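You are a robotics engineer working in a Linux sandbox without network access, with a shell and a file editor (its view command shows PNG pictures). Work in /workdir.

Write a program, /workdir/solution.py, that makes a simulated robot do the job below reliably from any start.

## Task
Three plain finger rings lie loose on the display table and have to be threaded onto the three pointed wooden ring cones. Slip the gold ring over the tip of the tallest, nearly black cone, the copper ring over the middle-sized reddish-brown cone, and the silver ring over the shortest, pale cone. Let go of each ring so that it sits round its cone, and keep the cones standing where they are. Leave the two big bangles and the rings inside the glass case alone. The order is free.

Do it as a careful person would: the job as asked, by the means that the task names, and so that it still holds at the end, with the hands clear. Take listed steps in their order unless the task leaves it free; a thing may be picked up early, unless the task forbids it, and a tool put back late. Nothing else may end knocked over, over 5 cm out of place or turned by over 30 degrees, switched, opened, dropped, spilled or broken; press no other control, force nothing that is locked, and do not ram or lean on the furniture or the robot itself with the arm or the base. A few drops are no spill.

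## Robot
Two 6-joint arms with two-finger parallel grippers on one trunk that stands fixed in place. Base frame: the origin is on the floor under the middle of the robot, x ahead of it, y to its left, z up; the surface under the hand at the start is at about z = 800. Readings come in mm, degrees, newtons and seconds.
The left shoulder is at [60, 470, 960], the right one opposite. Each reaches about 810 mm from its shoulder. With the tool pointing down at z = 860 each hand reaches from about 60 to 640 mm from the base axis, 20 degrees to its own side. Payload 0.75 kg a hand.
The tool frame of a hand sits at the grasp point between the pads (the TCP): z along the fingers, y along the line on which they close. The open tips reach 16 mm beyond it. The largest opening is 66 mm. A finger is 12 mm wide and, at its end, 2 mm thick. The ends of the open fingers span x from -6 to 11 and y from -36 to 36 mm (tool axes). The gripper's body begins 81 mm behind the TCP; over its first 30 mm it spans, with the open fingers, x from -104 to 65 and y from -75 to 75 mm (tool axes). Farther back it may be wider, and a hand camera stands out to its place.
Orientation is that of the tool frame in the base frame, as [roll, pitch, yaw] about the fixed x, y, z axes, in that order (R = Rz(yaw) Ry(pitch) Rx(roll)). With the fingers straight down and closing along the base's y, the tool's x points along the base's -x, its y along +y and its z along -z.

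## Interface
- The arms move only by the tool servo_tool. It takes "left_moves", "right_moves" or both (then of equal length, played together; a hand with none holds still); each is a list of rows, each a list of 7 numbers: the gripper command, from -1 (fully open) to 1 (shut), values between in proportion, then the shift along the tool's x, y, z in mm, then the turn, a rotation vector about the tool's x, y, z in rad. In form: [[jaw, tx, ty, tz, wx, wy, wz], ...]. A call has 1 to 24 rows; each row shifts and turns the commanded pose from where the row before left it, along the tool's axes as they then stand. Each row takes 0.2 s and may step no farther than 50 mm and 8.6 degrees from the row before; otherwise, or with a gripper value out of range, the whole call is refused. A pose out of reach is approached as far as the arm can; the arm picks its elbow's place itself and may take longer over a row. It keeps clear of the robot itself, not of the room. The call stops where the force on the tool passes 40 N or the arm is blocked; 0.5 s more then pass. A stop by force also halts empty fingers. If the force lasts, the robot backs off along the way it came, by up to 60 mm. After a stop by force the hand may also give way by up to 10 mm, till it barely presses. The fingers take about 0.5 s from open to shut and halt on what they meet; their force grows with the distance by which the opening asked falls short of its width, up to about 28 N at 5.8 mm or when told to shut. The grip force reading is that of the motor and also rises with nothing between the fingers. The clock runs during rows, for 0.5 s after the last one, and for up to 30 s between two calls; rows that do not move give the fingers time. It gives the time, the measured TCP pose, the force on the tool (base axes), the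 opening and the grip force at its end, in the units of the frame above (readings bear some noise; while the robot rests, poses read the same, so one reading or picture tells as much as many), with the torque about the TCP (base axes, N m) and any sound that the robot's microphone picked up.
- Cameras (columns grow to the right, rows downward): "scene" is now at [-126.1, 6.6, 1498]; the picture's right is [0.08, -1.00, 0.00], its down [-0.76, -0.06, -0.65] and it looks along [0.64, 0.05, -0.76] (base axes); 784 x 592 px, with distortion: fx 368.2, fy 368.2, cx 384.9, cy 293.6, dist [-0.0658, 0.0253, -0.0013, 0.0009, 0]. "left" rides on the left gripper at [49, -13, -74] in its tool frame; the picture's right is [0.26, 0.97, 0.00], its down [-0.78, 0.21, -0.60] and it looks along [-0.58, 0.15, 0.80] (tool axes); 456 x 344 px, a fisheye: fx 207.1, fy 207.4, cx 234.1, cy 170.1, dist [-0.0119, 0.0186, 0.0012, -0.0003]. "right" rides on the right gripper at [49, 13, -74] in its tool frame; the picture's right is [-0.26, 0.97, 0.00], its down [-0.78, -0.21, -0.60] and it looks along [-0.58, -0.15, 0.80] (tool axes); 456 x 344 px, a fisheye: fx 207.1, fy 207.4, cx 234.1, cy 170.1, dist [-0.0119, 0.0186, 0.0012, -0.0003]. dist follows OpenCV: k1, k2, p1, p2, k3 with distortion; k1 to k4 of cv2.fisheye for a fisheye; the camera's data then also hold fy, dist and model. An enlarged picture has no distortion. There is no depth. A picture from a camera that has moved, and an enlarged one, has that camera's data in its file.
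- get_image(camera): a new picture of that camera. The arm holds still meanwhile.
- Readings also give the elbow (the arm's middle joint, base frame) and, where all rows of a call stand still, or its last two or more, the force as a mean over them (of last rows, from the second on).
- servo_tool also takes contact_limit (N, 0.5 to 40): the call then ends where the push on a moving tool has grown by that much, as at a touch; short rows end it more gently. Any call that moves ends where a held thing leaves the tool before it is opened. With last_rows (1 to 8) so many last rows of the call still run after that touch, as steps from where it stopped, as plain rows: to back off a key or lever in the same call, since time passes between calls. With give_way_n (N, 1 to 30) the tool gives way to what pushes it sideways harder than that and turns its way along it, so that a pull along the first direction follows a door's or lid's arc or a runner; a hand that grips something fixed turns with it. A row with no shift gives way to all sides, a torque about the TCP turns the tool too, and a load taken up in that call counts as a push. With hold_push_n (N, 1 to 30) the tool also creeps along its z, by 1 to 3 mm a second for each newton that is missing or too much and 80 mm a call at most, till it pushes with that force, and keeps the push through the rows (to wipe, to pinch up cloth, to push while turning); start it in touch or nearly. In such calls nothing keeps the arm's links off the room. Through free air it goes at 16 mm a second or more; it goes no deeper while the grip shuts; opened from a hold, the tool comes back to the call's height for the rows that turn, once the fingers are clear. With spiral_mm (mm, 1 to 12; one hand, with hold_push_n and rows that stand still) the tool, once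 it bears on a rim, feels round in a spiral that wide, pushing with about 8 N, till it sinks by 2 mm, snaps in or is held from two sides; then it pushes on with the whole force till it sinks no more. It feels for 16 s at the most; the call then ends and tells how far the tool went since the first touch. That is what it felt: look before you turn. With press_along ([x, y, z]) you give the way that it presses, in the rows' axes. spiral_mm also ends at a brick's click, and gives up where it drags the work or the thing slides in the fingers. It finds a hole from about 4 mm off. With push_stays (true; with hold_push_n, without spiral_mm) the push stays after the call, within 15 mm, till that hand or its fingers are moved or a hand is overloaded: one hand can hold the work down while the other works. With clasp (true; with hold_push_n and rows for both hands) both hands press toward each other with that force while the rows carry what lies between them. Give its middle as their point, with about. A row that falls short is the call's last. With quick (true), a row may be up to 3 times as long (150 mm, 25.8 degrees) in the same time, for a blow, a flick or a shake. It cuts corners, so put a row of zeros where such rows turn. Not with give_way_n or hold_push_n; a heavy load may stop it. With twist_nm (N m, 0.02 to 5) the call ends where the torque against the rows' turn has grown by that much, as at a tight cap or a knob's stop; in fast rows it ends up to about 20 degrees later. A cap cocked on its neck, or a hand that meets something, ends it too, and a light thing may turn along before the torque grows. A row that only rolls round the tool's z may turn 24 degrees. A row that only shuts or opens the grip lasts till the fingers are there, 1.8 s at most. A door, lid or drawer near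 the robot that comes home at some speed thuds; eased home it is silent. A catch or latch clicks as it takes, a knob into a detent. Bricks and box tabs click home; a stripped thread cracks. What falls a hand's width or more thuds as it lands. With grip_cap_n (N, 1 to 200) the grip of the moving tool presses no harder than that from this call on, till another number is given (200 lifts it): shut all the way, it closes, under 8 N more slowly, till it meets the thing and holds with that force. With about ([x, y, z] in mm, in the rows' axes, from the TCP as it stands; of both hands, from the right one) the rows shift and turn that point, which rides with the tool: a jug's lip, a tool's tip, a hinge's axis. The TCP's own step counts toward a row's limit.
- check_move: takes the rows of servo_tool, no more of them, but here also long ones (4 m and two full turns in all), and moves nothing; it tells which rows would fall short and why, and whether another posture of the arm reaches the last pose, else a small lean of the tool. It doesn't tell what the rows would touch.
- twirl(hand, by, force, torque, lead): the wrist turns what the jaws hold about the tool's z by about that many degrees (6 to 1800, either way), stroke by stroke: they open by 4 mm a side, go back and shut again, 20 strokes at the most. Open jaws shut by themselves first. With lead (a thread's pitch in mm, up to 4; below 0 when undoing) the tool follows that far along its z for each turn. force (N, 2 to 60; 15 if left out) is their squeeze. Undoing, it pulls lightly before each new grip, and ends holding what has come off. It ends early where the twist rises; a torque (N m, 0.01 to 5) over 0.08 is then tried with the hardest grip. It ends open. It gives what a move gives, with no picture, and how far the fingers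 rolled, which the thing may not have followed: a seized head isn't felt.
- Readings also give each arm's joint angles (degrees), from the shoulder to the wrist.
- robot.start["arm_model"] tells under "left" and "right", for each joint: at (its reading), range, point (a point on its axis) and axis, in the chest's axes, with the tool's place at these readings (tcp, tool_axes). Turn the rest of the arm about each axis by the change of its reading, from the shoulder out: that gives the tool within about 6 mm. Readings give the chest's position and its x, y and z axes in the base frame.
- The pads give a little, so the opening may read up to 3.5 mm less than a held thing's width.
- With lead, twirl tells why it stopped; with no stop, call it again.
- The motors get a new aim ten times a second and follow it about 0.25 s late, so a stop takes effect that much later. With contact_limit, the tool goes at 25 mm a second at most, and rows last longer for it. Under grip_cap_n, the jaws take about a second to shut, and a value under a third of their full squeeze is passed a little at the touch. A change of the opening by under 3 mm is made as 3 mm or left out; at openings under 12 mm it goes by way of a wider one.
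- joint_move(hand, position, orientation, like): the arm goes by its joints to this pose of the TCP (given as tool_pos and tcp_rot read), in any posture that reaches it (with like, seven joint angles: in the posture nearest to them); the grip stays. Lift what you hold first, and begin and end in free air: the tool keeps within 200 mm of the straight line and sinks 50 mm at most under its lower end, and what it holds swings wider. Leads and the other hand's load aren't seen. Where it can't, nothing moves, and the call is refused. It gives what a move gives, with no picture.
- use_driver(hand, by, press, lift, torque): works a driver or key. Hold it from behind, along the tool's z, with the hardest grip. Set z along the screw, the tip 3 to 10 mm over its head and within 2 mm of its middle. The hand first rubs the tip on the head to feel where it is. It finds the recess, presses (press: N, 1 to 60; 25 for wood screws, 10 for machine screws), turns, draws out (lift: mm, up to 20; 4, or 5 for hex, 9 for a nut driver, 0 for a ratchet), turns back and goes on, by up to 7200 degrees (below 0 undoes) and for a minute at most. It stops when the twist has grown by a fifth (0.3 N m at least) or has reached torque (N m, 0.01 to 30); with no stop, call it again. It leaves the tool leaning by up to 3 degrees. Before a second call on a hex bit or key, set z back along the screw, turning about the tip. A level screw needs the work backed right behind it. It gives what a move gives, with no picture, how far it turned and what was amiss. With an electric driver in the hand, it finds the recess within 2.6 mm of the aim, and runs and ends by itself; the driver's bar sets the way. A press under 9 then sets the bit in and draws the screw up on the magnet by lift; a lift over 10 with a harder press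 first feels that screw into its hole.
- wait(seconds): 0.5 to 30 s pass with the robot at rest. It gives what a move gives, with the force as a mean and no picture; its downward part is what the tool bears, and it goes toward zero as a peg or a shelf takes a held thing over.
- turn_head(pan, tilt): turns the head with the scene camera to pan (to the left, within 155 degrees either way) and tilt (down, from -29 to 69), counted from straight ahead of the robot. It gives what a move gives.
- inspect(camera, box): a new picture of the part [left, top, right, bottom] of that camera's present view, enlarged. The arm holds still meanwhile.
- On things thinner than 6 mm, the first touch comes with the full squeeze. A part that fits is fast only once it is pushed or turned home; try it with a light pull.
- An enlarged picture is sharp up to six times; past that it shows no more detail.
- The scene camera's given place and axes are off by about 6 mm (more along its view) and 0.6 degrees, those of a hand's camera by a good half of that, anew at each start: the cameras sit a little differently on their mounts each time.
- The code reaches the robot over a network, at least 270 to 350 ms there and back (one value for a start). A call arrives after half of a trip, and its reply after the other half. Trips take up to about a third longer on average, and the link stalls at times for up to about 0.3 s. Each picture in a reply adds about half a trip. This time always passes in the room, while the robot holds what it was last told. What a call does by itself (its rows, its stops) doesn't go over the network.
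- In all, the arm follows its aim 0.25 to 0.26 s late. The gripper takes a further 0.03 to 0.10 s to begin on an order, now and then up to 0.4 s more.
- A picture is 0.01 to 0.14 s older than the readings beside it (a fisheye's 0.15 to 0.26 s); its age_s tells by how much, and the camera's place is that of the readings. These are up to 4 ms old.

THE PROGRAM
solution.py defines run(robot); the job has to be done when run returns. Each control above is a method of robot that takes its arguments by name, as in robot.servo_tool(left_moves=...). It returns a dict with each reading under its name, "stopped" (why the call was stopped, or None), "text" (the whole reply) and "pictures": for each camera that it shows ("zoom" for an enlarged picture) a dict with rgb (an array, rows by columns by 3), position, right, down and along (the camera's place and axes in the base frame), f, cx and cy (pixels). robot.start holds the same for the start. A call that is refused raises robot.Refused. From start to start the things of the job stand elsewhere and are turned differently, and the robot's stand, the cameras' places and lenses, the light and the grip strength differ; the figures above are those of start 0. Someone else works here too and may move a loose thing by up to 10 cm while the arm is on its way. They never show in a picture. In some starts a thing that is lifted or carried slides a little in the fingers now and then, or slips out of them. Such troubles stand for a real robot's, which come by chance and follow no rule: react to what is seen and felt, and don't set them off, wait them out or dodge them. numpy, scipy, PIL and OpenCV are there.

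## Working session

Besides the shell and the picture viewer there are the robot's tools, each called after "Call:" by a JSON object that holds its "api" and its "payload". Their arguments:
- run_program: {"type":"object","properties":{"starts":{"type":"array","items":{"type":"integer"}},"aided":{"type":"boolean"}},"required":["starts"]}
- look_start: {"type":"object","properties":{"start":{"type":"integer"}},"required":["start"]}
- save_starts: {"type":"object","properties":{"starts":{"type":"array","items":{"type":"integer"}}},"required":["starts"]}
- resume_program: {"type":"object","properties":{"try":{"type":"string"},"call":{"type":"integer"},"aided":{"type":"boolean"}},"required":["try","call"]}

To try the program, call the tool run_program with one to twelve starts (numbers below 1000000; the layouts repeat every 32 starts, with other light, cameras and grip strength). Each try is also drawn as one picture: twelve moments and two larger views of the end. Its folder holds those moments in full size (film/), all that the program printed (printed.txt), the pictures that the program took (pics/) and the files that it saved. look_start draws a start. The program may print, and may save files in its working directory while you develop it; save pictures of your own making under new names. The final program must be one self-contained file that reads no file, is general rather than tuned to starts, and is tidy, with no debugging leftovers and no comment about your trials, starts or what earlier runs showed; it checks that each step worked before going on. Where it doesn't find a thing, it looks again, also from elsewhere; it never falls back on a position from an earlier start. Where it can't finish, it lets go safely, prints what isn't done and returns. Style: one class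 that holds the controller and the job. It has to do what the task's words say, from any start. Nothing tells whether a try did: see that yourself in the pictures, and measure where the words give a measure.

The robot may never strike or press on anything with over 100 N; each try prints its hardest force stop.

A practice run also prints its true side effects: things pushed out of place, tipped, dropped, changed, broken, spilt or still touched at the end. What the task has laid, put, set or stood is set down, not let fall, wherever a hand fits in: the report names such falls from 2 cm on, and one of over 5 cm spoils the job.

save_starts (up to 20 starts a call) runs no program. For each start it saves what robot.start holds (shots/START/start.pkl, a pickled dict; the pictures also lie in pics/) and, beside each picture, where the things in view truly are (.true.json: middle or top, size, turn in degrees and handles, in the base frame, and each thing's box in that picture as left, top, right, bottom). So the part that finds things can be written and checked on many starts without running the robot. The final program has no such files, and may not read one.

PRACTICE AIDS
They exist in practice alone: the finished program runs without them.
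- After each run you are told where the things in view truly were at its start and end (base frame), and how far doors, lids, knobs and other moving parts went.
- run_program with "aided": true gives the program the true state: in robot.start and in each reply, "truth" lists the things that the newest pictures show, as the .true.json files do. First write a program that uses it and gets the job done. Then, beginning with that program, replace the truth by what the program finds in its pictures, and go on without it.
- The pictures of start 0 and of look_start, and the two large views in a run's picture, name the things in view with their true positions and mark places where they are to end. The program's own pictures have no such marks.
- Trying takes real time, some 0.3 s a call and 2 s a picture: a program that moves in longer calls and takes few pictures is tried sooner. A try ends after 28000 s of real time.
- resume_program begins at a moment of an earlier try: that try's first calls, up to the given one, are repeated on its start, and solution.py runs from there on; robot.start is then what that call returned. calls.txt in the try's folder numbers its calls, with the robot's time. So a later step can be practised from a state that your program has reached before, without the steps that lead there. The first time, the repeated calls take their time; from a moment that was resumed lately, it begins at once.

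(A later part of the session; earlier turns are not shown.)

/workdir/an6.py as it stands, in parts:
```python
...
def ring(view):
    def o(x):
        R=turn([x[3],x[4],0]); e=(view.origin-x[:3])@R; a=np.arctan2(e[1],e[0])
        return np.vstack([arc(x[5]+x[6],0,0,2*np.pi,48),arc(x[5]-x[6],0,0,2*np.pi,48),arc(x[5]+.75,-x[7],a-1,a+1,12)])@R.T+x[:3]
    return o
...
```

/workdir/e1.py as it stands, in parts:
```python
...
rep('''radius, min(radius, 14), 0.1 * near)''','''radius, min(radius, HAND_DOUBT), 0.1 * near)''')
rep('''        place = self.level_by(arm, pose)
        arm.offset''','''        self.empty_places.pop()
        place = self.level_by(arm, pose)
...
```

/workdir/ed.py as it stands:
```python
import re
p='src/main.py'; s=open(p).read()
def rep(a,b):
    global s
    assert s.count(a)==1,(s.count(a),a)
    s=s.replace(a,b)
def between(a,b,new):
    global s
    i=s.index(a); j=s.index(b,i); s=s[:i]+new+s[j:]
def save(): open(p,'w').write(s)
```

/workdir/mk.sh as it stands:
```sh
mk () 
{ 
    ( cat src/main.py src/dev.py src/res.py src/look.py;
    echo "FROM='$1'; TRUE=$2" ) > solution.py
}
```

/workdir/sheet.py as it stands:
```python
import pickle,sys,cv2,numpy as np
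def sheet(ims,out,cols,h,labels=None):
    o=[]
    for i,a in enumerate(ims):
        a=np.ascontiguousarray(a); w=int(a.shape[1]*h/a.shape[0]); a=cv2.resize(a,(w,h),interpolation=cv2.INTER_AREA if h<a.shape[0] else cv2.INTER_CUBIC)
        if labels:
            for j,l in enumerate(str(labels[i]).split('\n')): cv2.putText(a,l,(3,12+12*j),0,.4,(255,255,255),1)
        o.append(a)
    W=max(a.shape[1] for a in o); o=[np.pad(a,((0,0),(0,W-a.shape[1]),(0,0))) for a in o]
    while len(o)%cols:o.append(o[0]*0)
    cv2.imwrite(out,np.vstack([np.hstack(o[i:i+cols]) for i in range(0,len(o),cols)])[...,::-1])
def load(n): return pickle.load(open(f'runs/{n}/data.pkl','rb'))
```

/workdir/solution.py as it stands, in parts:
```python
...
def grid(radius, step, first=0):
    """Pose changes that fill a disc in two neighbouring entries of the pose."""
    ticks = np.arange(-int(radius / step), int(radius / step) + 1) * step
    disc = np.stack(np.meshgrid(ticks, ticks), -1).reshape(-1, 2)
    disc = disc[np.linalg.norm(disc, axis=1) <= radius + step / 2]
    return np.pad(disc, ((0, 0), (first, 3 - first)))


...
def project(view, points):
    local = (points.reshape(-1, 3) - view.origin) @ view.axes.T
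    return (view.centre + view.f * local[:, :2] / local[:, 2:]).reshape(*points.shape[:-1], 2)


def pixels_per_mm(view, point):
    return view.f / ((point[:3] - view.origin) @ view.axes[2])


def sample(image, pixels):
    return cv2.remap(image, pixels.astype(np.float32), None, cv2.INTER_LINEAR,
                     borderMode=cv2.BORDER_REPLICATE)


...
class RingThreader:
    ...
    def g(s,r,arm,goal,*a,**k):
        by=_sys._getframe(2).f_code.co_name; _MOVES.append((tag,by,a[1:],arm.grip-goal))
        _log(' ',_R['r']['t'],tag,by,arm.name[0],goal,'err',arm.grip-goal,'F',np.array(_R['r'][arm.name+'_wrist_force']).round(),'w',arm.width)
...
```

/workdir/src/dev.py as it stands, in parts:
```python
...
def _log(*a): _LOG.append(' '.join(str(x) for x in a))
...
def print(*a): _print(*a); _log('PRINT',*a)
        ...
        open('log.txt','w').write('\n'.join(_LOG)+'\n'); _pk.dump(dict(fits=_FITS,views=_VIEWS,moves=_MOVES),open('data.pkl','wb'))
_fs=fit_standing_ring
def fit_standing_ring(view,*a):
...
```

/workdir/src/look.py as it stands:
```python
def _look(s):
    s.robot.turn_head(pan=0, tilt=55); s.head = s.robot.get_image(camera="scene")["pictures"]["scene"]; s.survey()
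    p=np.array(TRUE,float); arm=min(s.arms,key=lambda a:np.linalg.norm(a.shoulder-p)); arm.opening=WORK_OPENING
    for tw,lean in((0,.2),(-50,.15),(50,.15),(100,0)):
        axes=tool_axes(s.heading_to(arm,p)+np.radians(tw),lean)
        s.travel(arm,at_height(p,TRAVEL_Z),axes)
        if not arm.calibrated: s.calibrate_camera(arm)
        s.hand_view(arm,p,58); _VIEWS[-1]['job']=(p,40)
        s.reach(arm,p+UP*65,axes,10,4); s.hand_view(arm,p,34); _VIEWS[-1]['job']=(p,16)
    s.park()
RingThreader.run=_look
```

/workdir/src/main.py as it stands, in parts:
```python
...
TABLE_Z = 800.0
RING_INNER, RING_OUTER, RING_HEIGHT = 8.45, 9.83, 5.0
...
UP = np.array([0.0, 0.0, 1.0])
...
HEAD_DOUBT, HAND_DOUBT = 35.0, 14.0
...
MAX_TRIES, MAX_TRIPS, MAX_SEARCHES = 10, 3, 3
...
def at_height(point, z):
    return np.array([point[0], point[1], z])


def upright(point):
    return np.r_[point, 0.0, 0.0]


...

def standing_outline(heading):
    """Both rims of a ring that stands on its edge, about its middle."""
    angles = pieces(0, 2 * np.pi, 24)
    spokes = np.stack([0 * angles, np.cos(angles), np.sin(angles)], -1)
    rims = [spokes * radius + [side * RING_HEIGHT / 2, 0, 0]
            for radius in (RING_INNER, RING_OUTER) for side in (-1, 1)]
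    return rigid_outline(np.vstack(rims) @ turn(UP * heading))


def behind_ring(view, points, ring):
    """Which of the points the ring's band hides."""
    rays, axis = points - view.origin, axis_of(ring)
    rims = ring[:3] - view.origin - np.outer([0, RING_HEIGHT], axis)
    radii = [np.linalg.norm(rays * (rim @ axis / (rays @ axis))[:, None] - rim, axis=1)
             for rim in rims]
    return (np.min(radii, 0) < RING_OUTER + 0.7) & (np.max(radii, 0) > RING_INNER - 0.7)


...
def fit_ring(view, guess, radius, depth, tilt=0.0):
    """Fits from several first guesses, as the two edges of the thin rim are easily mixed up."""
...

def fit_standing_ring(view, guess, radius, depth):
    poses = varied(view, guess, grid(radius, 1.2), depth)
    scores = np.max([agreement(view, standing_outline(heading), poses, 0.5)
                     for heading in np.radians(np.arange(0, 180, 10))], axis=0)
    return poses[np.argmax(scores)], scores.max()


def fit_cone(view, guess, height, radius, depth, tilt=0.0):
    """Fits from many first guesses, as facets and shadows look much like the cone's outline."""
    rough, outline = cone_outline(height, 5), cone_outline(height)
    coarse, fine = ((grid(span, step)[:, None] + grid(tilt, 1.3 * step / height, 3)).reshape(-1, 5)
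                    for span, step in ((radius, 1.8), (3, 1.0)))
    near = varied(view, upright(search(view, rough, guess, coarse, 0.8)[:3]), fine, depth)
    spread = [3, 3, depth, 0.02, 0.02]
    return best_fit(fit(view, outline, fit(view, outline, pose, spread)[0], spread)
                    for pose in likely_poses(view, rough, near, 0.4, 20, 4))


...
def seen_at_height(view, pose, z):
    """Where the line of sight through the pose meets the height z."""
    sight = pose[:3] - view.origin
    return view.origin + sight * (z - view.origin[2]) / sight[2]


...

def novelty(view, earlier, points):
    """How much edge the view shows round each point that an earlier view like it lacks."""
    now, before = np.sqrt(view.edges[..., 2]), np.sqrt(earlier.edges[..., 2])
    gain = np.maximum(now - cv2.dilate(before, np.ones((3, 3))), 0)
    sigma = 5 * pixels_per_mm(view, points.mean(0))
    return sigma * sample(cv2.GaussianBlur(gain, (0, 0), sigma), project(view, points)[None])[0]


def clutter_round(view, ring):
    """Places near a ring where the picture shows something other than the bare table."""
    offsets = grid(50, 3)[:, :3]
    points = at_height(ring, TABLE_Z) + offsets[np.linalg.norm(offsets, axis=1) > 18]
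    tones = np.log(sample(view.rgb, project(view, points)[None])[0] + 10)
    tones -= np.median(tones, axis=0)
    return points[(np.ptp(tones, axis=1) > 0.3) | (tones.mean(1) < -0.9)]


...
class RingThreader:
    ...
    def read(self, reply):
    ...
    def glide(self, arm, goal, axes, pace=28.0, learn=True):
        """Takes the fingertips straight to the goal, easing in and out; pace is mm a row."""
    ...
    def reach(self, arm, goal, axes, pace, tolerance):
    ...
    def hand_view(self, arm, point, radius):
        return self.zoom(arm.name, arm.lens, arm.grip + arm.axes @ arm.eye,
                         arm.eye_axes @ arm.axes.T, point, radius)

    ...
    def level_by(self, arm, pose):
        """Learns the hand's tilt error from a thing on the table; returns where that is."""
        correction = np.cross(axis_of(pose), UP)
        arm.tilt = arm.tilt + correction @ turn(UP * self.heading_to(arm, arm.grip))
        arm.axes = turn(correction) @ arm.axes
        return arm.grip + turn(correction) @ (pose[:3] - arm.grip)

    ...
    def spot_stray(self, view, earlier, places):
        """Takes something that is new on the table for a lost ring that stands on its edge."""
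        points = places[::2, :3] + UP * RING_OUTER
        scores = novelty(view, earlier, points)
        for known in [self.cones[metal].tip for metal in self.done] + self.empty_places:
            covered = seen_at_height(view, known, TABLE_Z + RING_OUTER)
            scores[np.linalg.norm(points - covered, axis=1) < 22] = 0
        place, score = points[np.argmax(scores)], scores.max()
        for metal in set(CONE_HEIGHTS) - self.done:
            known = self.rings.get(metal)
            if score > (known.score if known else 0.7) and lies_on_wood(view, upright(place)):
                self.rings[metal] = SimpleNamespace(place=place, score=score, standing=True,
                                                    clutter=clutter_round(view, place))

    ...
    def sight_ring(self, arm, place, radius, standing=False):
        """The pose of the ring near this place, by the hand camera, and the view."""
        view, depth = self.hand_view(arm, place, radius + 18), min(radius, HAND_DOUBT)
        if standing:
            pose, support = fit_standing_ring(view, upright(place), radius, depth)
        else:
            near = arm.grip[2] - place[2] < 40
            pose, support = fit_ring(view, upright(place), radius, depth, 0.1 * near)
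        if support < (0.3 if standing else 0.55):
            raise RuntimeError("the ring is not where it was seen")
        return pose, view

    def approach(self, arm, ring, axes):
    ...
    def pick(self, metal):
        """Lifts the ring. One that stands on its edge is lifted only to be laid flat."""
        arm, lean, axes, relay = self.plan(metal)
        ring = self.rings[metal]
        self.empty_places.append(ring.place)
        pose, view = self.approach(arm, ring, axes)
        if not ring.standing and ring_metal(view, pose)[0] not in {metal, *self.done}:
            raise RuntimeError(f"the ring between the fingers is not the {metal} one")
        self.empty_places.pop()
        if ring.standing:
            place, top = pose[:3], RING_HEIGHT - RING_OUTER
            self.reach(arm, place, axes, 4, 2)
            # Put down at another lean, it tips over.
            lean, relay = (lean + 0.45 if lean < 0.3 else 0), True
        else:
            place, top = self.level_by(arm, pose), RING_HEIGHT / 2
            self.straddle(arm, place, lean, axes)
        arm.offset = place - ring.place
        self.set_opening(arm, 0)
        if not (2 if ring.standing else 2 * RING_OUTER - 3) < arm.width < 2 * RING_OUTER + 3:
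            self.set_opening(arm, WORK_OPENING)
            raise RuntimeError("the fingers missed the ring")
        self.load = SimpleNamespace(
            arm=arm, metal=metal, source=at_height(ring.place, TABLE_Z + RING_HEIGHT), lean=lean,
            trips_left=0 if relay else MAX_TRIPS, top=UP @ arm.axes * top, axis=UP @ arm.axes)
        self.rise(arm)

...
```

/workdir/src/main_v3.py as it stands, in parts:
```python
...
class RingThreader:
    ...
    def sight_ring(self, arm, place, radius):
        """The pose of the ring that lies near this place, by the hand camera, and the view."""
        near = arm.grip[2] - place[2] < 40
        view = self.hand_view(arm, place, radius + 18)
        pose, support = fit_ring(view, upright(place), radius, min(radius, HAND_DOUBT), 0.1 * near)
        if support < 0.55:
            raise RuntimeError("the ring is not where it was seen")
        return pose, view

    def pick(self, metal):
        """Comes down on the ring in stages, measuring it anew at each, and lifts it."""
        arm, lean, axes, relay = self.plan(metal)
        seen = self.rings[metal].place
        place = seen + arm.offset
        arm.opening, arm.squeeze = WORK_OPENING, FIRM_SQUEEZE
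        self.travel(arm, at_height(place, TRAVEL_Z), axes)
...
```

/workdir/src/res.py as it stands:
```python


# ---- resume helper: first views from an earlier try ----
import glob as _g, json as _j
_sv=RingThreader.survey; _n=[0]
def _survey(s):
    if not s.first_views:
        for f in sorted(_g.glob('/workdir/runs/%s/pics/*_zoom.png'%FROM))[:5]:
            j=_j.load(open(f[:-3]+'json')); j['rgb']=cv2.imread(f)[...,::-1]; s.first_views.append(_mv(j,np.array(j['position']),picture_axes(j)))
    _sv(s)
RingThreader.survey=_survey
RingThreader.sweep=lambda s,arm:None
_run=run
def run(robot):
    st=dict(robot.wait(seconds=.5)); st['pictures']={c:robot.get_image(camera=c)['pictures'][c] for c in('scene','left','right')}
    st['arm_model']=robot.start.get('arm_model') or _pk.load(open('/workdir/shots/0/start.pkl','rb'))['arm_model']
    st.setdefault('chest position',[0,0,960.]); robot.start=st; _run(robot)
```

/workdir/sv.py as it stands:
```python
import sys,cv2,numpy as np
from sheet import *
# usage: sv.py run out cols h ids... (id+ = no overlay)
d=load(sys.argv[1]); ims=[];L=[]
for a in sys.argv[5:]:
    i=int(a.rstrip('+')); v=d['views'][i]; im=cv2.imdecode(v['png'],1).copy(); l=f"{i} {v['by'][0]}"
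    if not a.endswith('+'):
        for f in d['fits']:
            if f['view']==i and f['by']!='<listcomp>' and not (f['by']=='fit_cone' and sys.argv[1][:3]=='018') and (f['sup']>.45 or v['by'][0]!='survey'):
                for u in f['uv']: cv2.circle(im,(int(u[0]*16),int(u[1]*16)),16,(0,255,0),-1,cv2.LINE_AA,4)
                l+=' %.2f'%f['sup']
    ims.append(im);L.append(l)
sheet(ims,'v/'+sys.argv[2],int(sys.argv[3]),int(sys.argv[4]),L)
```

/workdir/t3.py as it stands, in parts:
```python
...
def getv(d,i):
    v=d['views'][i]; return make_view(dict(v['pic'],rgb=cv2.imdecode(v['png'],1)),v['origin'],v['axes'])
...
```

Call:
{"api": "resume_program", "payload": {"try": "021_start100", "call": 128}}

```text
start 100: the program ran to its end; ended at 384 s after 43 calls; force stops 0; side effects: wide ring tipped; picture: runs/027_start100/film.png
truly, at the start (base frame, mm): plain ring middle [269.0, 99.0, 802.0], turned -171.0 degrees; ring cone middle [350.0, 256.0, 842.0], turned 43.0 degrees; plain ring middle [260.0, -165.0, 802.0], turned 124.0 degrees; ring cone middle [288.0, -18.0, 835.0], turned -24.0 degrees; plain ring middle [257.0, -316.0, 802.0], turned 85.0 degrees; ring cone middle [393.0, -133.0, 825.0], turned 131.0 degrees; copper bangle middle [467.0, 100.0, 806.0], turned -90.0 degrees; silver bangle middle [467.0, 200.0, 806.0], turned -90.0 degrees; ring box lid middle [472.0, 320.0, 829.0], turned -96.0 degrees; ring box middle [472.0, 320.0, 816.0], turned -96.0 degrees; jewellery tray middle [522.0, -210.0, 808.0], turned -90.0 degrees; ring box lid middle [472.0, 410.0, 829.0], turned -82.0 degrees; ring box middle [472.0, 410.0, 816.0], turned -82.0 degrees; round palm bag middle [714.0, -19.0, 819.0], turned -90.0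 degrees
truly, at the end (base frame, mm): plain ring middle [349.0, 256.0, 887.0], turned -145.0 degrees; ring cone middle [350.0, 256.0, 842.0], turned 43.0 degrees; plain ring middle [289.0, -18.0, 872.0], turned 137.0 degrees; ring cone middle [288.0, -18.0, 835.0], turned -24.0 degrees; plain ring middle [375.0, -121.0, 810.0], turned 31.0 degrees; ring cone middle [393.0, -133.0, 825.0], turned 131.0 degrees; ring box lid middle [472.0, 410.0, 829.0], turned -82.0 degrees; ring box middle [472.0, 410.0, 816.0], turned -82.0 degrees; ring box lid middle [472.0, 320.0, 829.0], turned -96.0 degrees; sponge middle [520.0, -450.0, 816.0]; ring box middle [472.0, 320.0, 816.0], turned -96.0 degrees; earring card middle [520.0, -580.0, 803.0], turned -96.0 degrees; silver bangle middle [467.0, 200.0, 806.0], turned -90.0 degrees; card wallet middle [520.0, -710.0, 804.0], turned -83.0 degrees; jewellery tray middle [522.0, -210.0, 808.0], turned -90.0 degrees
```

```bash
cd /workdir && . ./mk.sh; mk 023_start115 [428,-44,810]; grep -n "SURVEY\|PLAN" runs/023_start114/log.txt | cut -c1-150; grep -n " 3[23][0-9]\.. s" runs/023_start114/calls.txt | tr '\n' ';'
```

```text
408:SURVEY [] Rs [323.  -78.5] 0.88 Rg [303.7  90.7] 0.97 Rc [483.4 -17.5] 0.92 Cs [403.6 -78.6] 0.98 Cg [453.8 161.1] 1.00 Cc [415.1  96.8] 1.00
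409:PLAN silver right lean 0 twist -20 clutter 0 
1193:SURVEY [] Rg [303.7  90.7] 0.99 Rc [483.4 -17.5] 0.90 Cs [403.6 -78.6] 0.98 Cg [453.8 161.1] 1.00 Cc [415.1  96.7] 1.00
1194:PLAN copper left lean 25 twist -10 clutter 97 
1993:SURVEY [] Rg [303.7  90.7] 0.97 Rc [442.9  62. ] 0.90 Cs [403.5 -78.5] 0.98 Cg [453.8 161.1] 1.00 Cc [415.2  96.7] 0.99
1994:PLAN gold left lean 0 twist -0 clutter 0 
2764:SURVEY [] Rc [443.  62.] 0.91 Rg [543.8 117.9] 0.85 Cs [403.5 -78.6] 0.98 Cg [453.9 161.1] 1.00 Cc [414.8  96.5] 0.98
2765:PLAN copper right lean 40 twist 40 clutter 1 RELAY
136:136 320.1 s servo_tool;137:137 321.2 s servo_tool;138:138 321.6 s inspect;139:139 322.2 s inspect;140:140 322.8 s inspect;141:141 323.6 s inspect;142:142 324.3 s inspect;143:143 330.3 s inspect;144:144 331.1 s inspect;145:145 332.0 s inspect;
```

Call:
{"api": "resume_program", "payload": {"try": "023_start115", "call": 200}}

```text
start 115: the program ran to its end; ended at 531 s after 46 calls; force stops 0; side effects: wide ring tipped; wide ring tipped; wide ring was dropped, not set down; picture: runs/028_start115/film.png
truly, at the start (base frame, mm): plain ring middle [314.0, 42.0, 802.0], turned 104.0 degrees; ring cone middle [326.0, 233.0, 842.0], turned 128.0 degrees; plain ring middle [326.0, -147.0, 802.0], turned 32.0 degrees; ring cone middle [388.0, -37.0, 835.0], turned 132.0 degrees; plain ring middle [368.0, -183.0, 802.0], turned 12.0 degrees; ring cone middle [360.0, -234.0, 825.0], turned -147.0 degrees; silver bangle middle [520.0, 167.0, 806.0], turned -90.0 degrees; copper bangle middle [520.0, 67.0, 806.0], turned -90.0 degrees; ring box lid middle [525.0, 287.0, 829.0], turned -96.0 degrees; ring box middle [525.0, 287.0, 816.0], turned -96.0 degrees; ring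 box lid middle [525.0, 377.0, 829.0], turned -82.0 degrees; ring box middle [525.0, 377.0, 816.0], turned -82.0 degrees; jewellery tray middle [522.0, -110.0, 808.0], turned -90.0 degrees; round palm bag middle [714.0, 81.0, 819.0], turned -90.0 degrees; sponge middle [520.0, -350.0, 816.0]
truly, at the end (base frame, mm): plain ring middle [327.0, 233.0, 887.0], turned -104.0 degrees; ring cone middle [326.0, 233.0, 842.0], turned 128.0 degrees; plain ring middle [428.0, -44.0, 810.0], turned 55.0 degrees; ring cone middle [388.0, -37.0, 835.0], turned 132.0 degrees; plain ring middle [359.0, -233.0, 852.0], turned 113.0 degrees; ring cone middle [360.0, -234.0, 825.0], turned -147.0 degrees; ring box lid middle [525.0, 377.0, 829.0], turned -82.0 degrees; earring card middle [520.0, -480.0, 803.0], turned -96.0 degrees; ring box middle [525.0, 377.0, 816.0], turned -82.0 degrees; sponge middle [520.0, -350.0, 816.0]; card wallet middle [520.0, -610.0, 804.0], turned -83.0 degrees; ring box lid middle [525.0, 287.0, 829.0], turned -96.0 degrees; ring box middle [525.0, 287.0, 816.0], turned -96.0 degrees; silver bangle middle [520.0, 167.0, 806.0], turned -90.0 degrees
```

```bash
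cd /workdir && cp src/main_v3.py solution.py; cat > t21.py <<'EOF'
from t3 import *
from multiprocessing import Pool
cv2.setNumThreads(1)
J=[]
for run in('027_start100','028_start115'):
    d=load(run); J+=[(run[:3],i,getv(d,i),*v['job']) for i,v in enumerate(d['views']) if 'job' in v]
d=load('025_start113'); J+=[('025',i,getv(d,i),d['views'][i]['calls'][0][1][0][:3],d['views'][i]['calls'][0][1][1]) for i in(12,13,14)]
d=load('026_start100'); J+=[('026',i,getv(d,i),d['views'][i]['calls'][0][1][0][:3],40) for i in(12,26,40,54)]
def glitter(view,points,mm=4):
    """Strong edges that run all ways"""
    scale=pixels_per_mm(view,points.mean(0))
    strong=view.edges/(view.edges[...,2:]+0.3/scale**2)
    a,b,c=sample(cv2.GaussianBlur(strong,(0,0),mm*scale),project(view,points)[None])[0].T
    return c-np.hypot(a,b)
def job(j):
    run,i,v,p,r=j; P=p+grid(r,1)[:,:3]; g=glitter(v,P); k=np.argmax(g); im=v.rgb.astype(np.uint8).copy()
    u=project(v,P[k][None])[0]; cv2.circle(im,tuple(u.astype(int)),int(10*pixels_per_mm(v,p)),(0,255,0),2)
    g2=g*(np.linalg.norm(P-P[k],axis=1)>16); k2=np.argmax(g2); cv2.circle(im,tuple(project(v,P[k2][None])[0].astype(int)),5,(255,0,0),2)
    return im,f'{run} {i} {g[k]:.2f} {g2[k2]:.2f}'
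if __name__=='__main__':
    R=[job(j) for j in J]; sheet([r[0] for r in R],'v/s.png',6,240,[r[1] for r in R])
EOF
python t21.py
```

```text
(no output)
```

View /workdir/v/s.png

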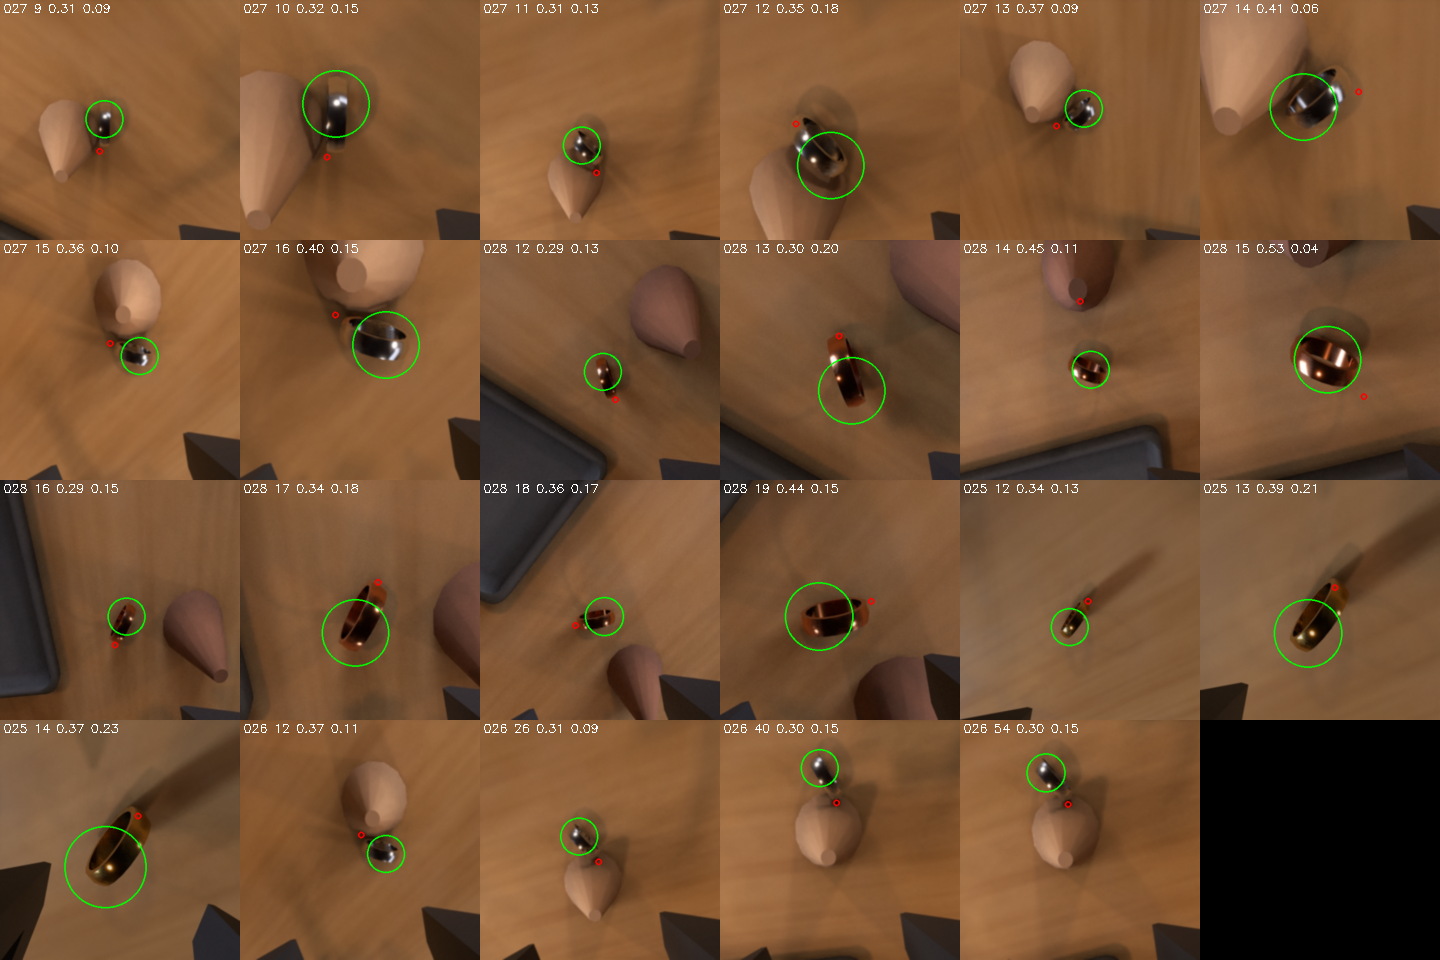

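```bash
cd /workdir && sed -i 's/mm=4/mm=7/; s/>16); k2/>22); k2/' t21.py && python t21.py
```

```text
(no output)
```

View /workdir/v/s.png

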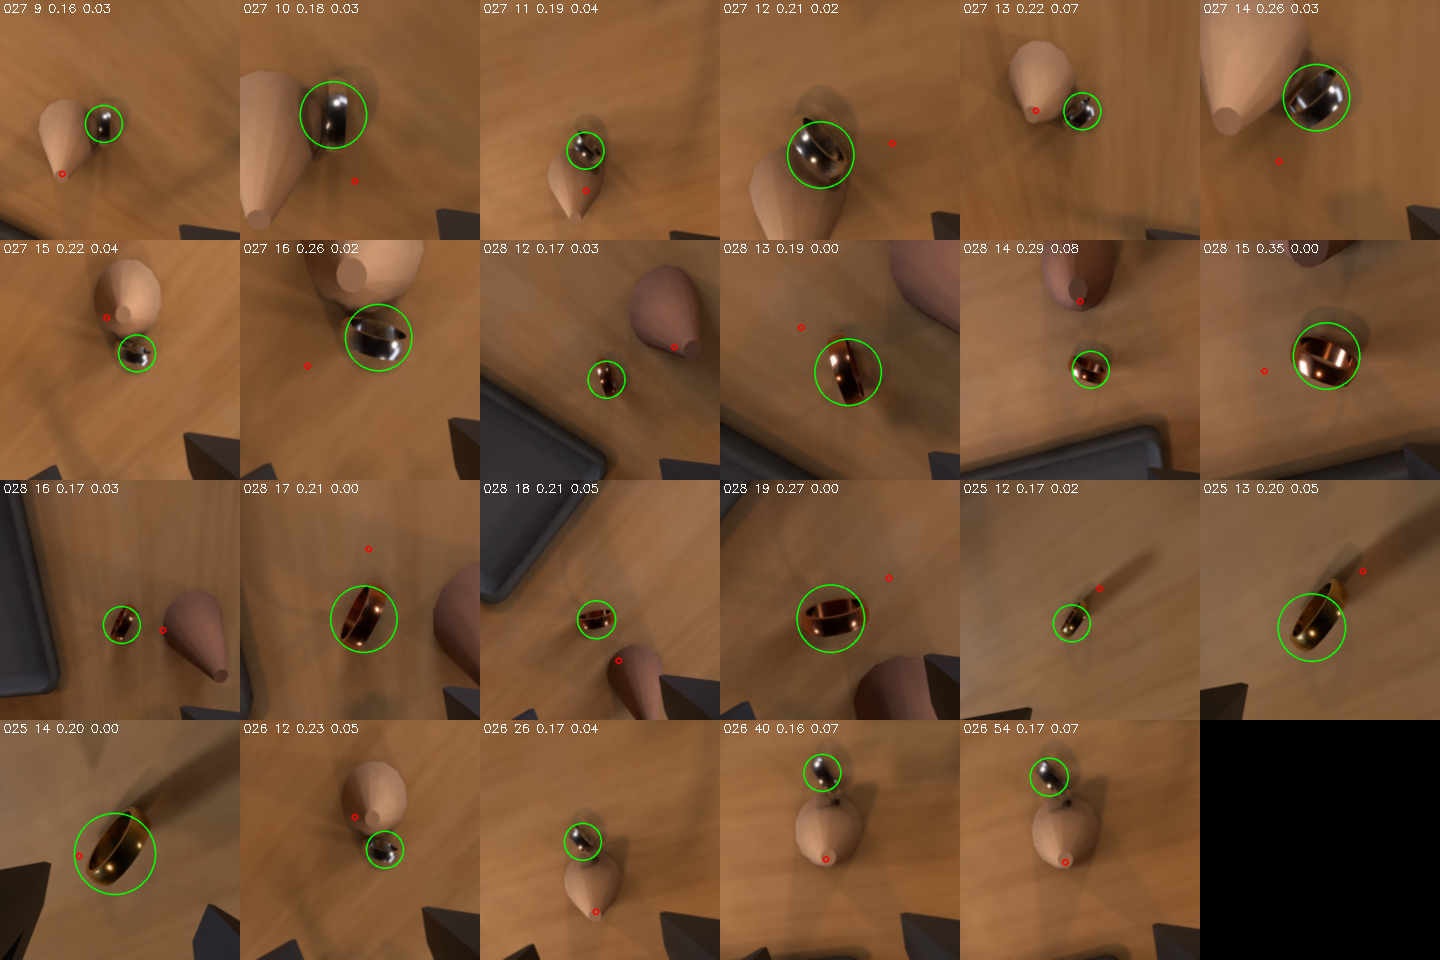

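```bash
cd /workdir && python - <<'EOF'
from ed import *
between('def standing_outline(','def behind_ring(','')
between('def fit_standing_ring(','def fit_cone(','')
between('def novelty(','def clutter_round(','''def mean_round(view, image, points, radius):
    sigma = radius * pixels_per_mm(view, points.mean(0))
    return sample(cv2.GaussianBlur(image, (0, 0), sigma), project(view, points)[None])[0]


def novelty(view, earlier, points):
    """How much edge the view shows round each point that an earlier view like it lacks."""
    now, before = np.sqrt(view.edges[..., 2]), np.sqrt(earlier.edges[..., 2])
    gain = np.maximum(now - cv2.dilate(before, np.ones((3, 3))), 0)
    return mean_round(view, gain, points, 5) * pixels_per_mm(view, points.mean(0))


def glitter(view, points):
    """How much strong edges run all ways round each point, as they do on a standing ring."""
    strong = view.edges / (view.edges[..., 2:] + 0.3 / pixels_per_mm(view, points.mean(0)) ** 2)
    edges = mean_round(view, strong, points, 7)
    return edges[:, 2] - np.linalg.norm(edges[:, :2], axis=1)


''')
rep("(known.score if known else 0.7) and","(known.score if known else 0.14) and")
between('''        view, depth = self.hand_view(arm, place, radius + 18)''','''        return pose, view
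''','''        view = self.hand_view(arm, place, radius + 18)
        if standing:
            poses = upright(place) + grid(radius, 1)
            scores = glitter(view, poses[:, :3])
            pose, found = poses[np.argmax(scores)], scores.max() > 0.125
        else:
            tilt = 0.1 if arm.grip[2] - place[2] < 40 else 0
            pose, support = fit_ring(view, upright(place), radius, min(radius, HAND_DOUBT), tilt)
            found = support > 0.55
        if not found:
            raise RuntimeError("the ring is not where it was seen")
''')
save()
s=open('src/dev.py').read(); s=s[:s.index('_fs=fit_standing_ring')]+'''_gl=glitter
def glitter(view,P):
    g=_gl(view,P); p=P[np.argmax(g)]; _FITS.append(dict(view=view.id,pose=upright(p),sup=g.max(),uv=project(view,p+grid(2,.5)[:,:3]),by='standing')); _log('   STANDING',view.id,p,'%.2f'%g.max()); return g
'''
open('src/dev.py','w').write(s)
EOF
cat > t22.py <<'EOF'
from t3 import *
import glob
cv2.setNumThreads(2)
out=[]
for run in sorted(glob.glob('runs/020*'))+sorted(glob.glob('runs/019*')):
    d=load(run[5:])
    for i,v in enumerate(d['views']):
        c=[c for c in v.get('calls',[]) if c[0]=='fit_cone']
        if v['by'][0]=='sight_ring' and v['calls'][0][1][1]==40:
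            view=getv(d,i); p=v['calls'][0][1][0][:3]; f=max((f for f in d['fits'] if f['view']==i),key=lambda f:f['sup'])
            P=p+grid(55,2)[:,:3]; g=glitter(view,P); u=project(view,P)
            g*=np.all((u>20)&(u<np.array(view.rgb.shape[1::-1])-20),axis=1)
            if f['sup']>.55: g*=np.linalg.norm(P-seen_at_height(view,f['pose'],p[2]),axis=1)>24
            k=np.argmax(g); im=view.rgb.astype(np.uint8).copy(); cv2.circle(im,tuple(u[k].astype(int)),20,(0,255,0),2); out.append((g[k],im,run[5:]))
out.sort(key=lambda o:-o[0]); print(np.array([o[0] for o in out[:16]])); sheet([o[1] for o in out[:5]],'v/s.png',5,220,['%s %.2f'%(o[2],o[0]) for o in out[:5]])
EOF
python t22.py; (cat src/main.py src/dev.py src/res.py; echo "FROM='021_start100'") > solution.py
```

```text
[0.26 0.17 0.17 0.14 0.14 0.13 0.13 0.13 0.12 0.11 0.11 0.11 0.1  0.09 0.09 0.09]
```

Call:
{"api": "resume_program", "payload": {"try": "021_start100", "call": 128}}

```text
start 100: the program ran to its end; ended at 681 s after 182 calls; force stops 0; side effects: wide ring tipped; picture: runs/029_start100/film.png
truly, at the start (base frame, mm): plain ring middle [269.0, 99.0, 802.0], turned -171.0 degrees; ring cone middle [350.0, 256.0, 842.0], turned 43.0 degrees; plain ring middle [260.0, -165.0, 802.0], turned 124.0 degrees; ring cone middle [288.0, -18.0, 835.0], turned -24.0 degrees; plain ring middle [257.0, -316.0, 802.0], turned 85.0 degrees; ring cone middle [393.0, -133.0, 825.0], turned 131.0 degrees; copper bangle middle [467.0, 100.0, 806.0], turned -90.0 degrees; silver bangle middle [467.0, 200.0, 806.0], turned -90.0 degrees; ring box lid middle [472.0, 320.0, 829.0], turned -96.0 degrees; ring box middle [472.0, 320.0, 816.0], turned -96.0 degrees; jewellery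 tray middle [522.0, -210.0, 808.0], turned -90.0 degrees; ring box lid middle [472.0, 410.0, 829.0], turned -82.0 degrees; ring box middle [472.0, 410.0, 816.0], turned -82.0 degrees; round palm bag middle [714.0, -19.0, 819.0], turned -90.0 degrees
truly, at the end (base frame, mm): plain ring middle [349.0, 256.0, 887.0], turned -145.0 degrees; ring cone middle [350.0, 256.0, 842.0], turned 43.0 degrees; plain ring middle [289.0, -18.0, 872.0], turned 137.0 degrees; ring cone middle [288.0, -18.0, 835.0], turned -24.0 degrees; plain ring middle [394.0, -133.0, 852.0], turned 149.0 degrees; ring cone middle [393.0, -133.0, 825.0], turned 131.0 degrees; ring box lid middle [472.0, 410.0, 829.0], turned -82.0 degrees; ring box middle [472.0, 410.0, 816.0], turned -82.0 degrees; ring box lid middle [472.0, 320.0, 829.0], turned -96.0 degrees; sponge middle [520.0, -450.0, 816.0]; ring box middle [472.0, 320.0, 816.0], turned -96.0 degrees; earring card middle [520.0, -580.0, 803.0], turned -96.0 degrees; silver bangle middle [467.0, 200.0, 806.0], turned -90.0 degrees; card wallet middle [520.0, -710.0, 804.0], turned -83.0 degrees; jewellery tray middle [522.0, -210.0, 808.0], turned -90.0 degrees
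Trouble: the ring is not where it was seen.
Trouble: the ring is not where it was seen.
Trouble: stopped in row 22 (right hand): the held thing left the tool; the commanded pose is now the measured one.
Done: the silver ring is on its cone.
Done: the copper ring is on its cone.
Done: the gold ring is on its cone.
```

```bash
cd /workdir && cp src/main_v3.py solution.py; cp v/s.png v/s0.png; grep -v "   fit \|ring_tint\|ring-grip\|glide travel" runs/029_start100/log.txt | head -62 | cut -c1-150; ids=$(grep STANDING runs/029_start100/log.txt | awk '{print $2}' | head -12); python sv.py 029_start100 s1.png 5 220 $ids; python -c "
import cv2,numpy as np
a,b=cv2.imread('v/s0.png'),cv2.imread('v/s1.png'); w=max(a.shape[1],b.shape[1])
cv2.imwrite('v/s.png',np.vstack([np.pad(x,((0,0),(0,w-x.shape[1]),(0,0))) for x in(a,b)]))"
```

```text
SURVEY ['copper', 'gold'] Rs [ 391.6 -123.5] 0.57 Cs [ 401.3 -134. ] 0.92 Cc [296.5 -20.2] 0.98 Cg [356.6 250.9] 0.99
PLAN silver left lean 40 twist 10 clutter 13 RELAY
PRINT Trouble: the ring is not where it was seen.
  328.9 glide reach l [ 393.8 -121.   925. ] err [-0.4  2.  -8.3] F [-6. 11. -6.] w 35.1
  331.4 glide reach l [ 393.8 -121.   925. ] err [-1.3 -1.1 -4.6] F [-6. 12. -7.] w 35.1
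SURVEY ['copper', 'gold'] Cs [ 401.2 -134. ] 0.92 Cc [296.6 -20.2] 0.97 Cg [356.5 250.9] 0.99
SURVEY ['copper', 'gold'] Rs [ 391.5 -123.2] 0.54 Cs [ 401.3 -134. ] 0.90 Cc [296.5 -20.2] 0.99 Cg [356.6 250.9] 0.99
PLAN silver left lean 40 twist 10 clutter 13 RELAY
PRINT Trouble: the ring is not where it was seen.
  380.9 glide reach l [ 392.6 -121.2  925. ] err [ 0.6  0.  -4.1] F [-4.  9. -8.] w 35.1
SURVEY ['copper', 'gold'] Cs [ 401.2 -134. ] 0.91 Cc [296.3 -20.2] 1.00 Cg [356.7 251. ] 0.99
SURVEY ['copper', 'gold'] Rs [ 384. -124.] 0.39 Cs [ 401.2 -134. ] 0.92 Cc [296.5 -20.2] 0.99 Cg [356.6 250.9] 0.99
PLAN silver right lean 0 twist 100 clutter 12 
   STANDING 53 [ 376.  -134.   809.8] 0.23
  436.5 glide reach r [ 376.  -134.   869.8] err [ 1.8 -0.3  0.3] F [1. 2. 5.] w 34.7
   STANDING 54 [ 379.  -130.   809.8] 0.29
  440.3 glide reach r [ 379.  -130.   831.8] err [-0.9 -2.8  0.5] F [1. 2. 6.] w 34.7
   STANDING 55 [ 378.  -128.   809.8] 0.25
  444.8 glide reach r [ 378.  -128.   809.8] err [ 1.8 -3.9 -0.8] F [2. 1. 6.] w 34.7
  446.8 nudge reach r [ 378.  -128.   809.8] err [ 2.4 -1.   0.8] F [-2. -4.  1.] w 34.7
  448.6 nudge reach r [ 378.  -128.   809.8] err [ 1.1 -2.8 -0.9] F [3. 3. 2.] w 34.7
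  450.5 nudge reach r [ 378.  -128.   809.8] err [0.6 0.6 0.6] F [-2. -3.  1.] w 34.7
  opening 0 19.5 12.7 [ 378.2 -127.   810.4]
TEXT 458.7 ['heard: thud', 'stopped in row 22 (right hand): the held thing left the tool; the commanded pose is now the measured one']
PRINT Trouble: stopped in row 22 (right hand): the held thing left the tool; the commanded pose is now the measured one.
  460.8 glide reach r [ 375.6 -126.9  925. ] err [-4.2  2.1 -6.7] F [-3. -2. -6.] w 0.0
  463.3 glide reach r [ 375.6 -126.9  925. ] err [-4.   3.6 -2.2] F [ 0. -1. -7.] w 0.0
SURVEY ['copper', 'gold'] Rs [ 242. -186.] 0.47 Cs [ 401.5 -134.1] 0.98 Cc [296.5 -20.2] 0.99 Cg [356.6 250.9] 0.99
PLAN silver right lean 0 twist 0 clutter 0 
   STANDING 67 [ 231.  -197.   809.8] 0.18
  501.3 glide reach r [ 231.  -197.   869.8] err [-1.3  4.2  3.4] F [-1.  1.  6.] w 35.9
  503.7 glide reach r [ 231.  -197.   869.8] err [-0.8 -0.4 -0.7] F [0. 2. 7.] w 35.9
   STANDING 68 [ 232.  -194.   809.8] 0.19
  507.5 glide reach r [ 232.  -194.   831.8] err [ 0.   0.1 -0.1] F [0. 1. 6.] w 35.9
   STANDING 69 [ 232.  -192.   809.8] 0.21
  512.0 glide reach r [ 232.  -192.   809.8] err [-0.6 -0.8  0.1] F [1. 0. 6.] w 35.9
  opening 0 4.3 17.6 [ 230.  -193.6  807.8]
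  521.0 glide reach r [ 230.  -193.6  925. ] err [ 0.8 -1.5 -1.7] F [ 1.  1. -9.] w 4.3
  530.6 glide reach r [370.6  22.  823.3] err [-0.1 -0.4 -0.5] F [3. 2. 6.] w 4.3
  532.4 nudge put_down r [370.5  21.6 819.4] err [ 0.3 -0.2  0.3] F [6. 5. 2.] w 4.3
  534.3 nudge put_down r [370.7  21.4 816.2] err [0.9 0.6 0.7] F [5. 5. 4.] w 4.3
  536.2 nudge put_down r [371.7  22.  813.4] err [1.1 1.1 2.6] F [4. 4. 3.] w 4.3
  538.1 nudge put_down r [372.8  23.1 812.5] err [-0.9 -0.9 -2.1] F [7. 7. 2.] w 4.3
  540.0 nudge put_down r [371.8  22.2 806.9] err [ 1.  -0.1  0.9] F [5. 6. 3.] w 4.3
  541.8 nudge put_down r [372.9  22.1 804.3] err [-0.5 -1.7 -2.2] F [6. 8. 1.] w 4.3
  543.7 nudge put_down r [372.3  20.4 798.6] err [0.6 1.4 3.5] F [7. 7. 6.] w 4.3
  545.6 nudge put_down r [373.   21.8 798.6] err [1.1 1.2 3.4] F [7. 7. 6.] w 4.3
  opening 36.0 35.5 0.0 [379.   23.  803.6]
  552.4 glide put_down r [352.3  14.6 815.6] err [ -0.4  -3.1 -10.7] F [13. 15. -7.] w 36.3
  opening 36.0 36.3 0.1 [351.9  11.5 804.9]
  559.9 glide reach r [351.9  11.5 925. ] err [ 0.2 -1.   1.2] F [ 1.  1. -8.] w 36.3
LETGO
SURVEY ['copper', 'gold'] Rs [369.2  26.3] 0.93 Cs [ 401.4 -134. ] 0.98 Cc [296.5 -20.2] 0.98 Cg [356.6 250.9] 0.99
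PLAN silver right lean 20 twist 50 clutter 5 
  595.8 glide reach r [361.3  17.2 859.5] err [-4.7  1.7  0.5] F [2. 3. 6.] w 36.3
  598.2 glide reach r [361.3  17.2 859.5] err [0.1 0.6 0.9] F [-7. -8.  3.] w 36.3
  601.8 glide reach r [361.7  21.3 822.1] err [-0.6 -0.9 -2. ] F [-4. -5.  5.] w 36.3
   level [-0.  -3.2  0. ] [362.8  23.4 801.9] rel [  1.7   3.1 -18.2]
  604.9 glide reach r [362.2  25.3 810.9] err [ 1.3 -0.9 -0.9] F [-13. -18.   2.] w 36.3
  606.7 nudge reach r [362.2  25.3 810.9] err [-0.5  0.5 -0.7] F [ 7.  6. -0.] w 36.3
  610.9 glide straddle r [362.6  25.1 799.9] err [-1.6  1.8  2.4] F [ 0. -0.  7.] w 35.9
  614.2 glide reach r [362.5  25.  811.2] err [-2.3 -1.4 -7.2] F [ 1.  3. -8.] w 36.3
```

View /workdir/v/s.png

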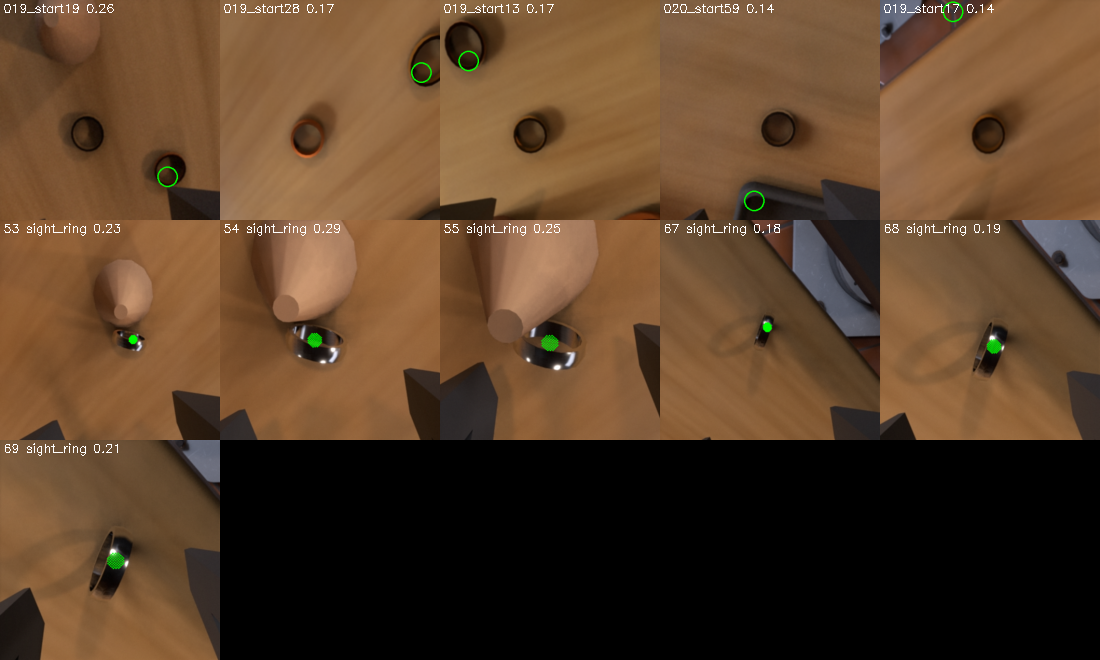

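```bash
cd /workdir && python - <<'EOF'
from ed import *
between('''        for known in [self.cones[metal].tip for metal in self.done] + self''','''        place, score = points[np''','''        for metal in self.done:
            behind_tip = seen_at_height(view, self.cones[metal].tip, TABLE_Z + RING_OUTER)
            scores[np.linalg.norm(points - behind_tip, axis=1) < 22] = 0
        for empty in self.empty_places:
            scores[np.linalg.norm(points - empty, axis=1) < 22] *= 0.75
''')
rep('''            place, top = pose[:3], RING_HEIGHT - RING_OUTER
            self.reach(arm, place, axes, 4, 2)
''','''            place = pose[:3]
            self.reach(arm, place, axes, 4, 2)
            self.glide(arm, place + UP * (RING_HEIGHT / 2 - RING_OUTER), axes, 2, learn=False)
''')
rep('''            place, top = self.level_by(arm, pose), RING_HEIGHT / 2
''','''            place = self.level_by(arm, pose)
''')
rep('''        if not (2 if ring.standing else 2 * RING_OUTER - 3) < arm.width < 2 * RING_OUTER + 3:
''','''        by_faces = ring.standing and abs(arm.width - RING_HEIGHT) < 1.8
        if abs(arm.width - 2 * RING_OUTER) > 3 and not by_faces:
''')
rep('''            arm=arm, metal=metal, source=at_height(ring.place, TABLE_Z + RING_HEIGHT), lean=lean,
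            trips_left=0 if relay else MAX_TRIPS, top=UP @ arm.axes * top, axis=UP @ arm.axes)
''','''            arm=arm, metal=metal, lean=lean, trips_left=0 if relay else MAX_TRIPS,
            source=at_height(ring.place, TABLE_Z + RING_HEIGHT),
            top=UP @ arm.axes * RING_HEIGHT / 2, axis=UP @ arm.axes)
''')
save()
EOF
(cat src/main.py src/dev.py src/res.py; echo "FROM='023_start115'") > solution.py
```

```text
(no output)
```

Call:
{"api": "resume_program", "payload": {"try": "023_start115", "call": 200}}

```text
start 115: the program ran to its end; ended at 655 s after 104 calls; force stops 0; side effects: wide ring tipped; wide ring tipped; picture: runs/030_start115/film.png
truly, at the start (base frame, mm): plain ring middle [314.0, 42.0, 802.0], turned 104.0 degrees; ring cone middle [326.0, 233.0, 842.0], turned 128.0 degrees; plain ring middle [326.0, -147.0, 802.0], turned 32.0 degrees; ring cone middle [388.0, -37.0, 835.0], turned 132.0 degrees; plain ring middle [368.0, -183.0, 802.0], turned 12.0 degrees; ring cone middle [360.0, -234.0, 825.0], turned -147.0 degrees; silver bangle middle [520.0, 167.0, 806.0], turned -90.0 degrees; copper bangle middle [520.0, 67.0, 806.0], turned -90.0 degrees; ring box lid middle [525.0, 287.0, 829.0], turned -96.0 degrees; ring box middle [525.0, 287.0, 816.0], turned -96.0 degrees; ring box lid middle [525.0, 377.0, 829.0], turned -82.0 degrees; ring box middle [525.0, 377.0, 816.0], turned -82.0 degrees; jewellery tray middle [522.0, -110.0, 808.0], turned -90.0 degrees; round palm bag middle [714.0, 81.0, 819.0], turned -90.0 degrees; sponge middle [520.0, -350.0, 816.0]
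truly, at the end (base frame, mm): plain ring middle [327.0, 233.0, 887.0], turned -104.0 degrees; ring cone middle [326.0, 233.0, 842.0], turned 128.0 degrees; plain ring middle [388.0, -37.0, 872.0], turned -132.0 degrees; ring cone middle [388.0, -37.0, 835.0], turned 132.0 degrees; plain ring middle [359.0, -233.0, 852.0], turned 113.0 degrees; ring cone middle [360.0, -234.0, 825.0], turned -147.0 degrees; earring card middle [520.0, -480.0, 803.0], turned -96.0 degrees; ring box lid middle [525.0, 377.0, 829.0], turned -82.0 degrees; sponge middle [520.0, -350.0, 816.0]; ring box middle [525.0, 377.0, 816.0], turned -82.0 degrees; card wallet middle [520.0, -610.0, 804.0], turned -83.0 degrees; ring box lid middle [525.0, 287.0, 829.0], turned -96.0 degrees; ring box middle [525.0, 287.0, 816.0], turned -96.0 degrees; silver bangle middle [520.0, 167.0, 806.0], turned -90.0 degrees
Done: the silver ring is on its cone.
Done: the copper ring is on its cone.
Done: the gold ring is on its cone.
```

```bash
cd /workdir && (cat src/main.py src/dev.py src/res.py; echo "FROM='023_start114'") > solution.py
```

```text
(no output)
```

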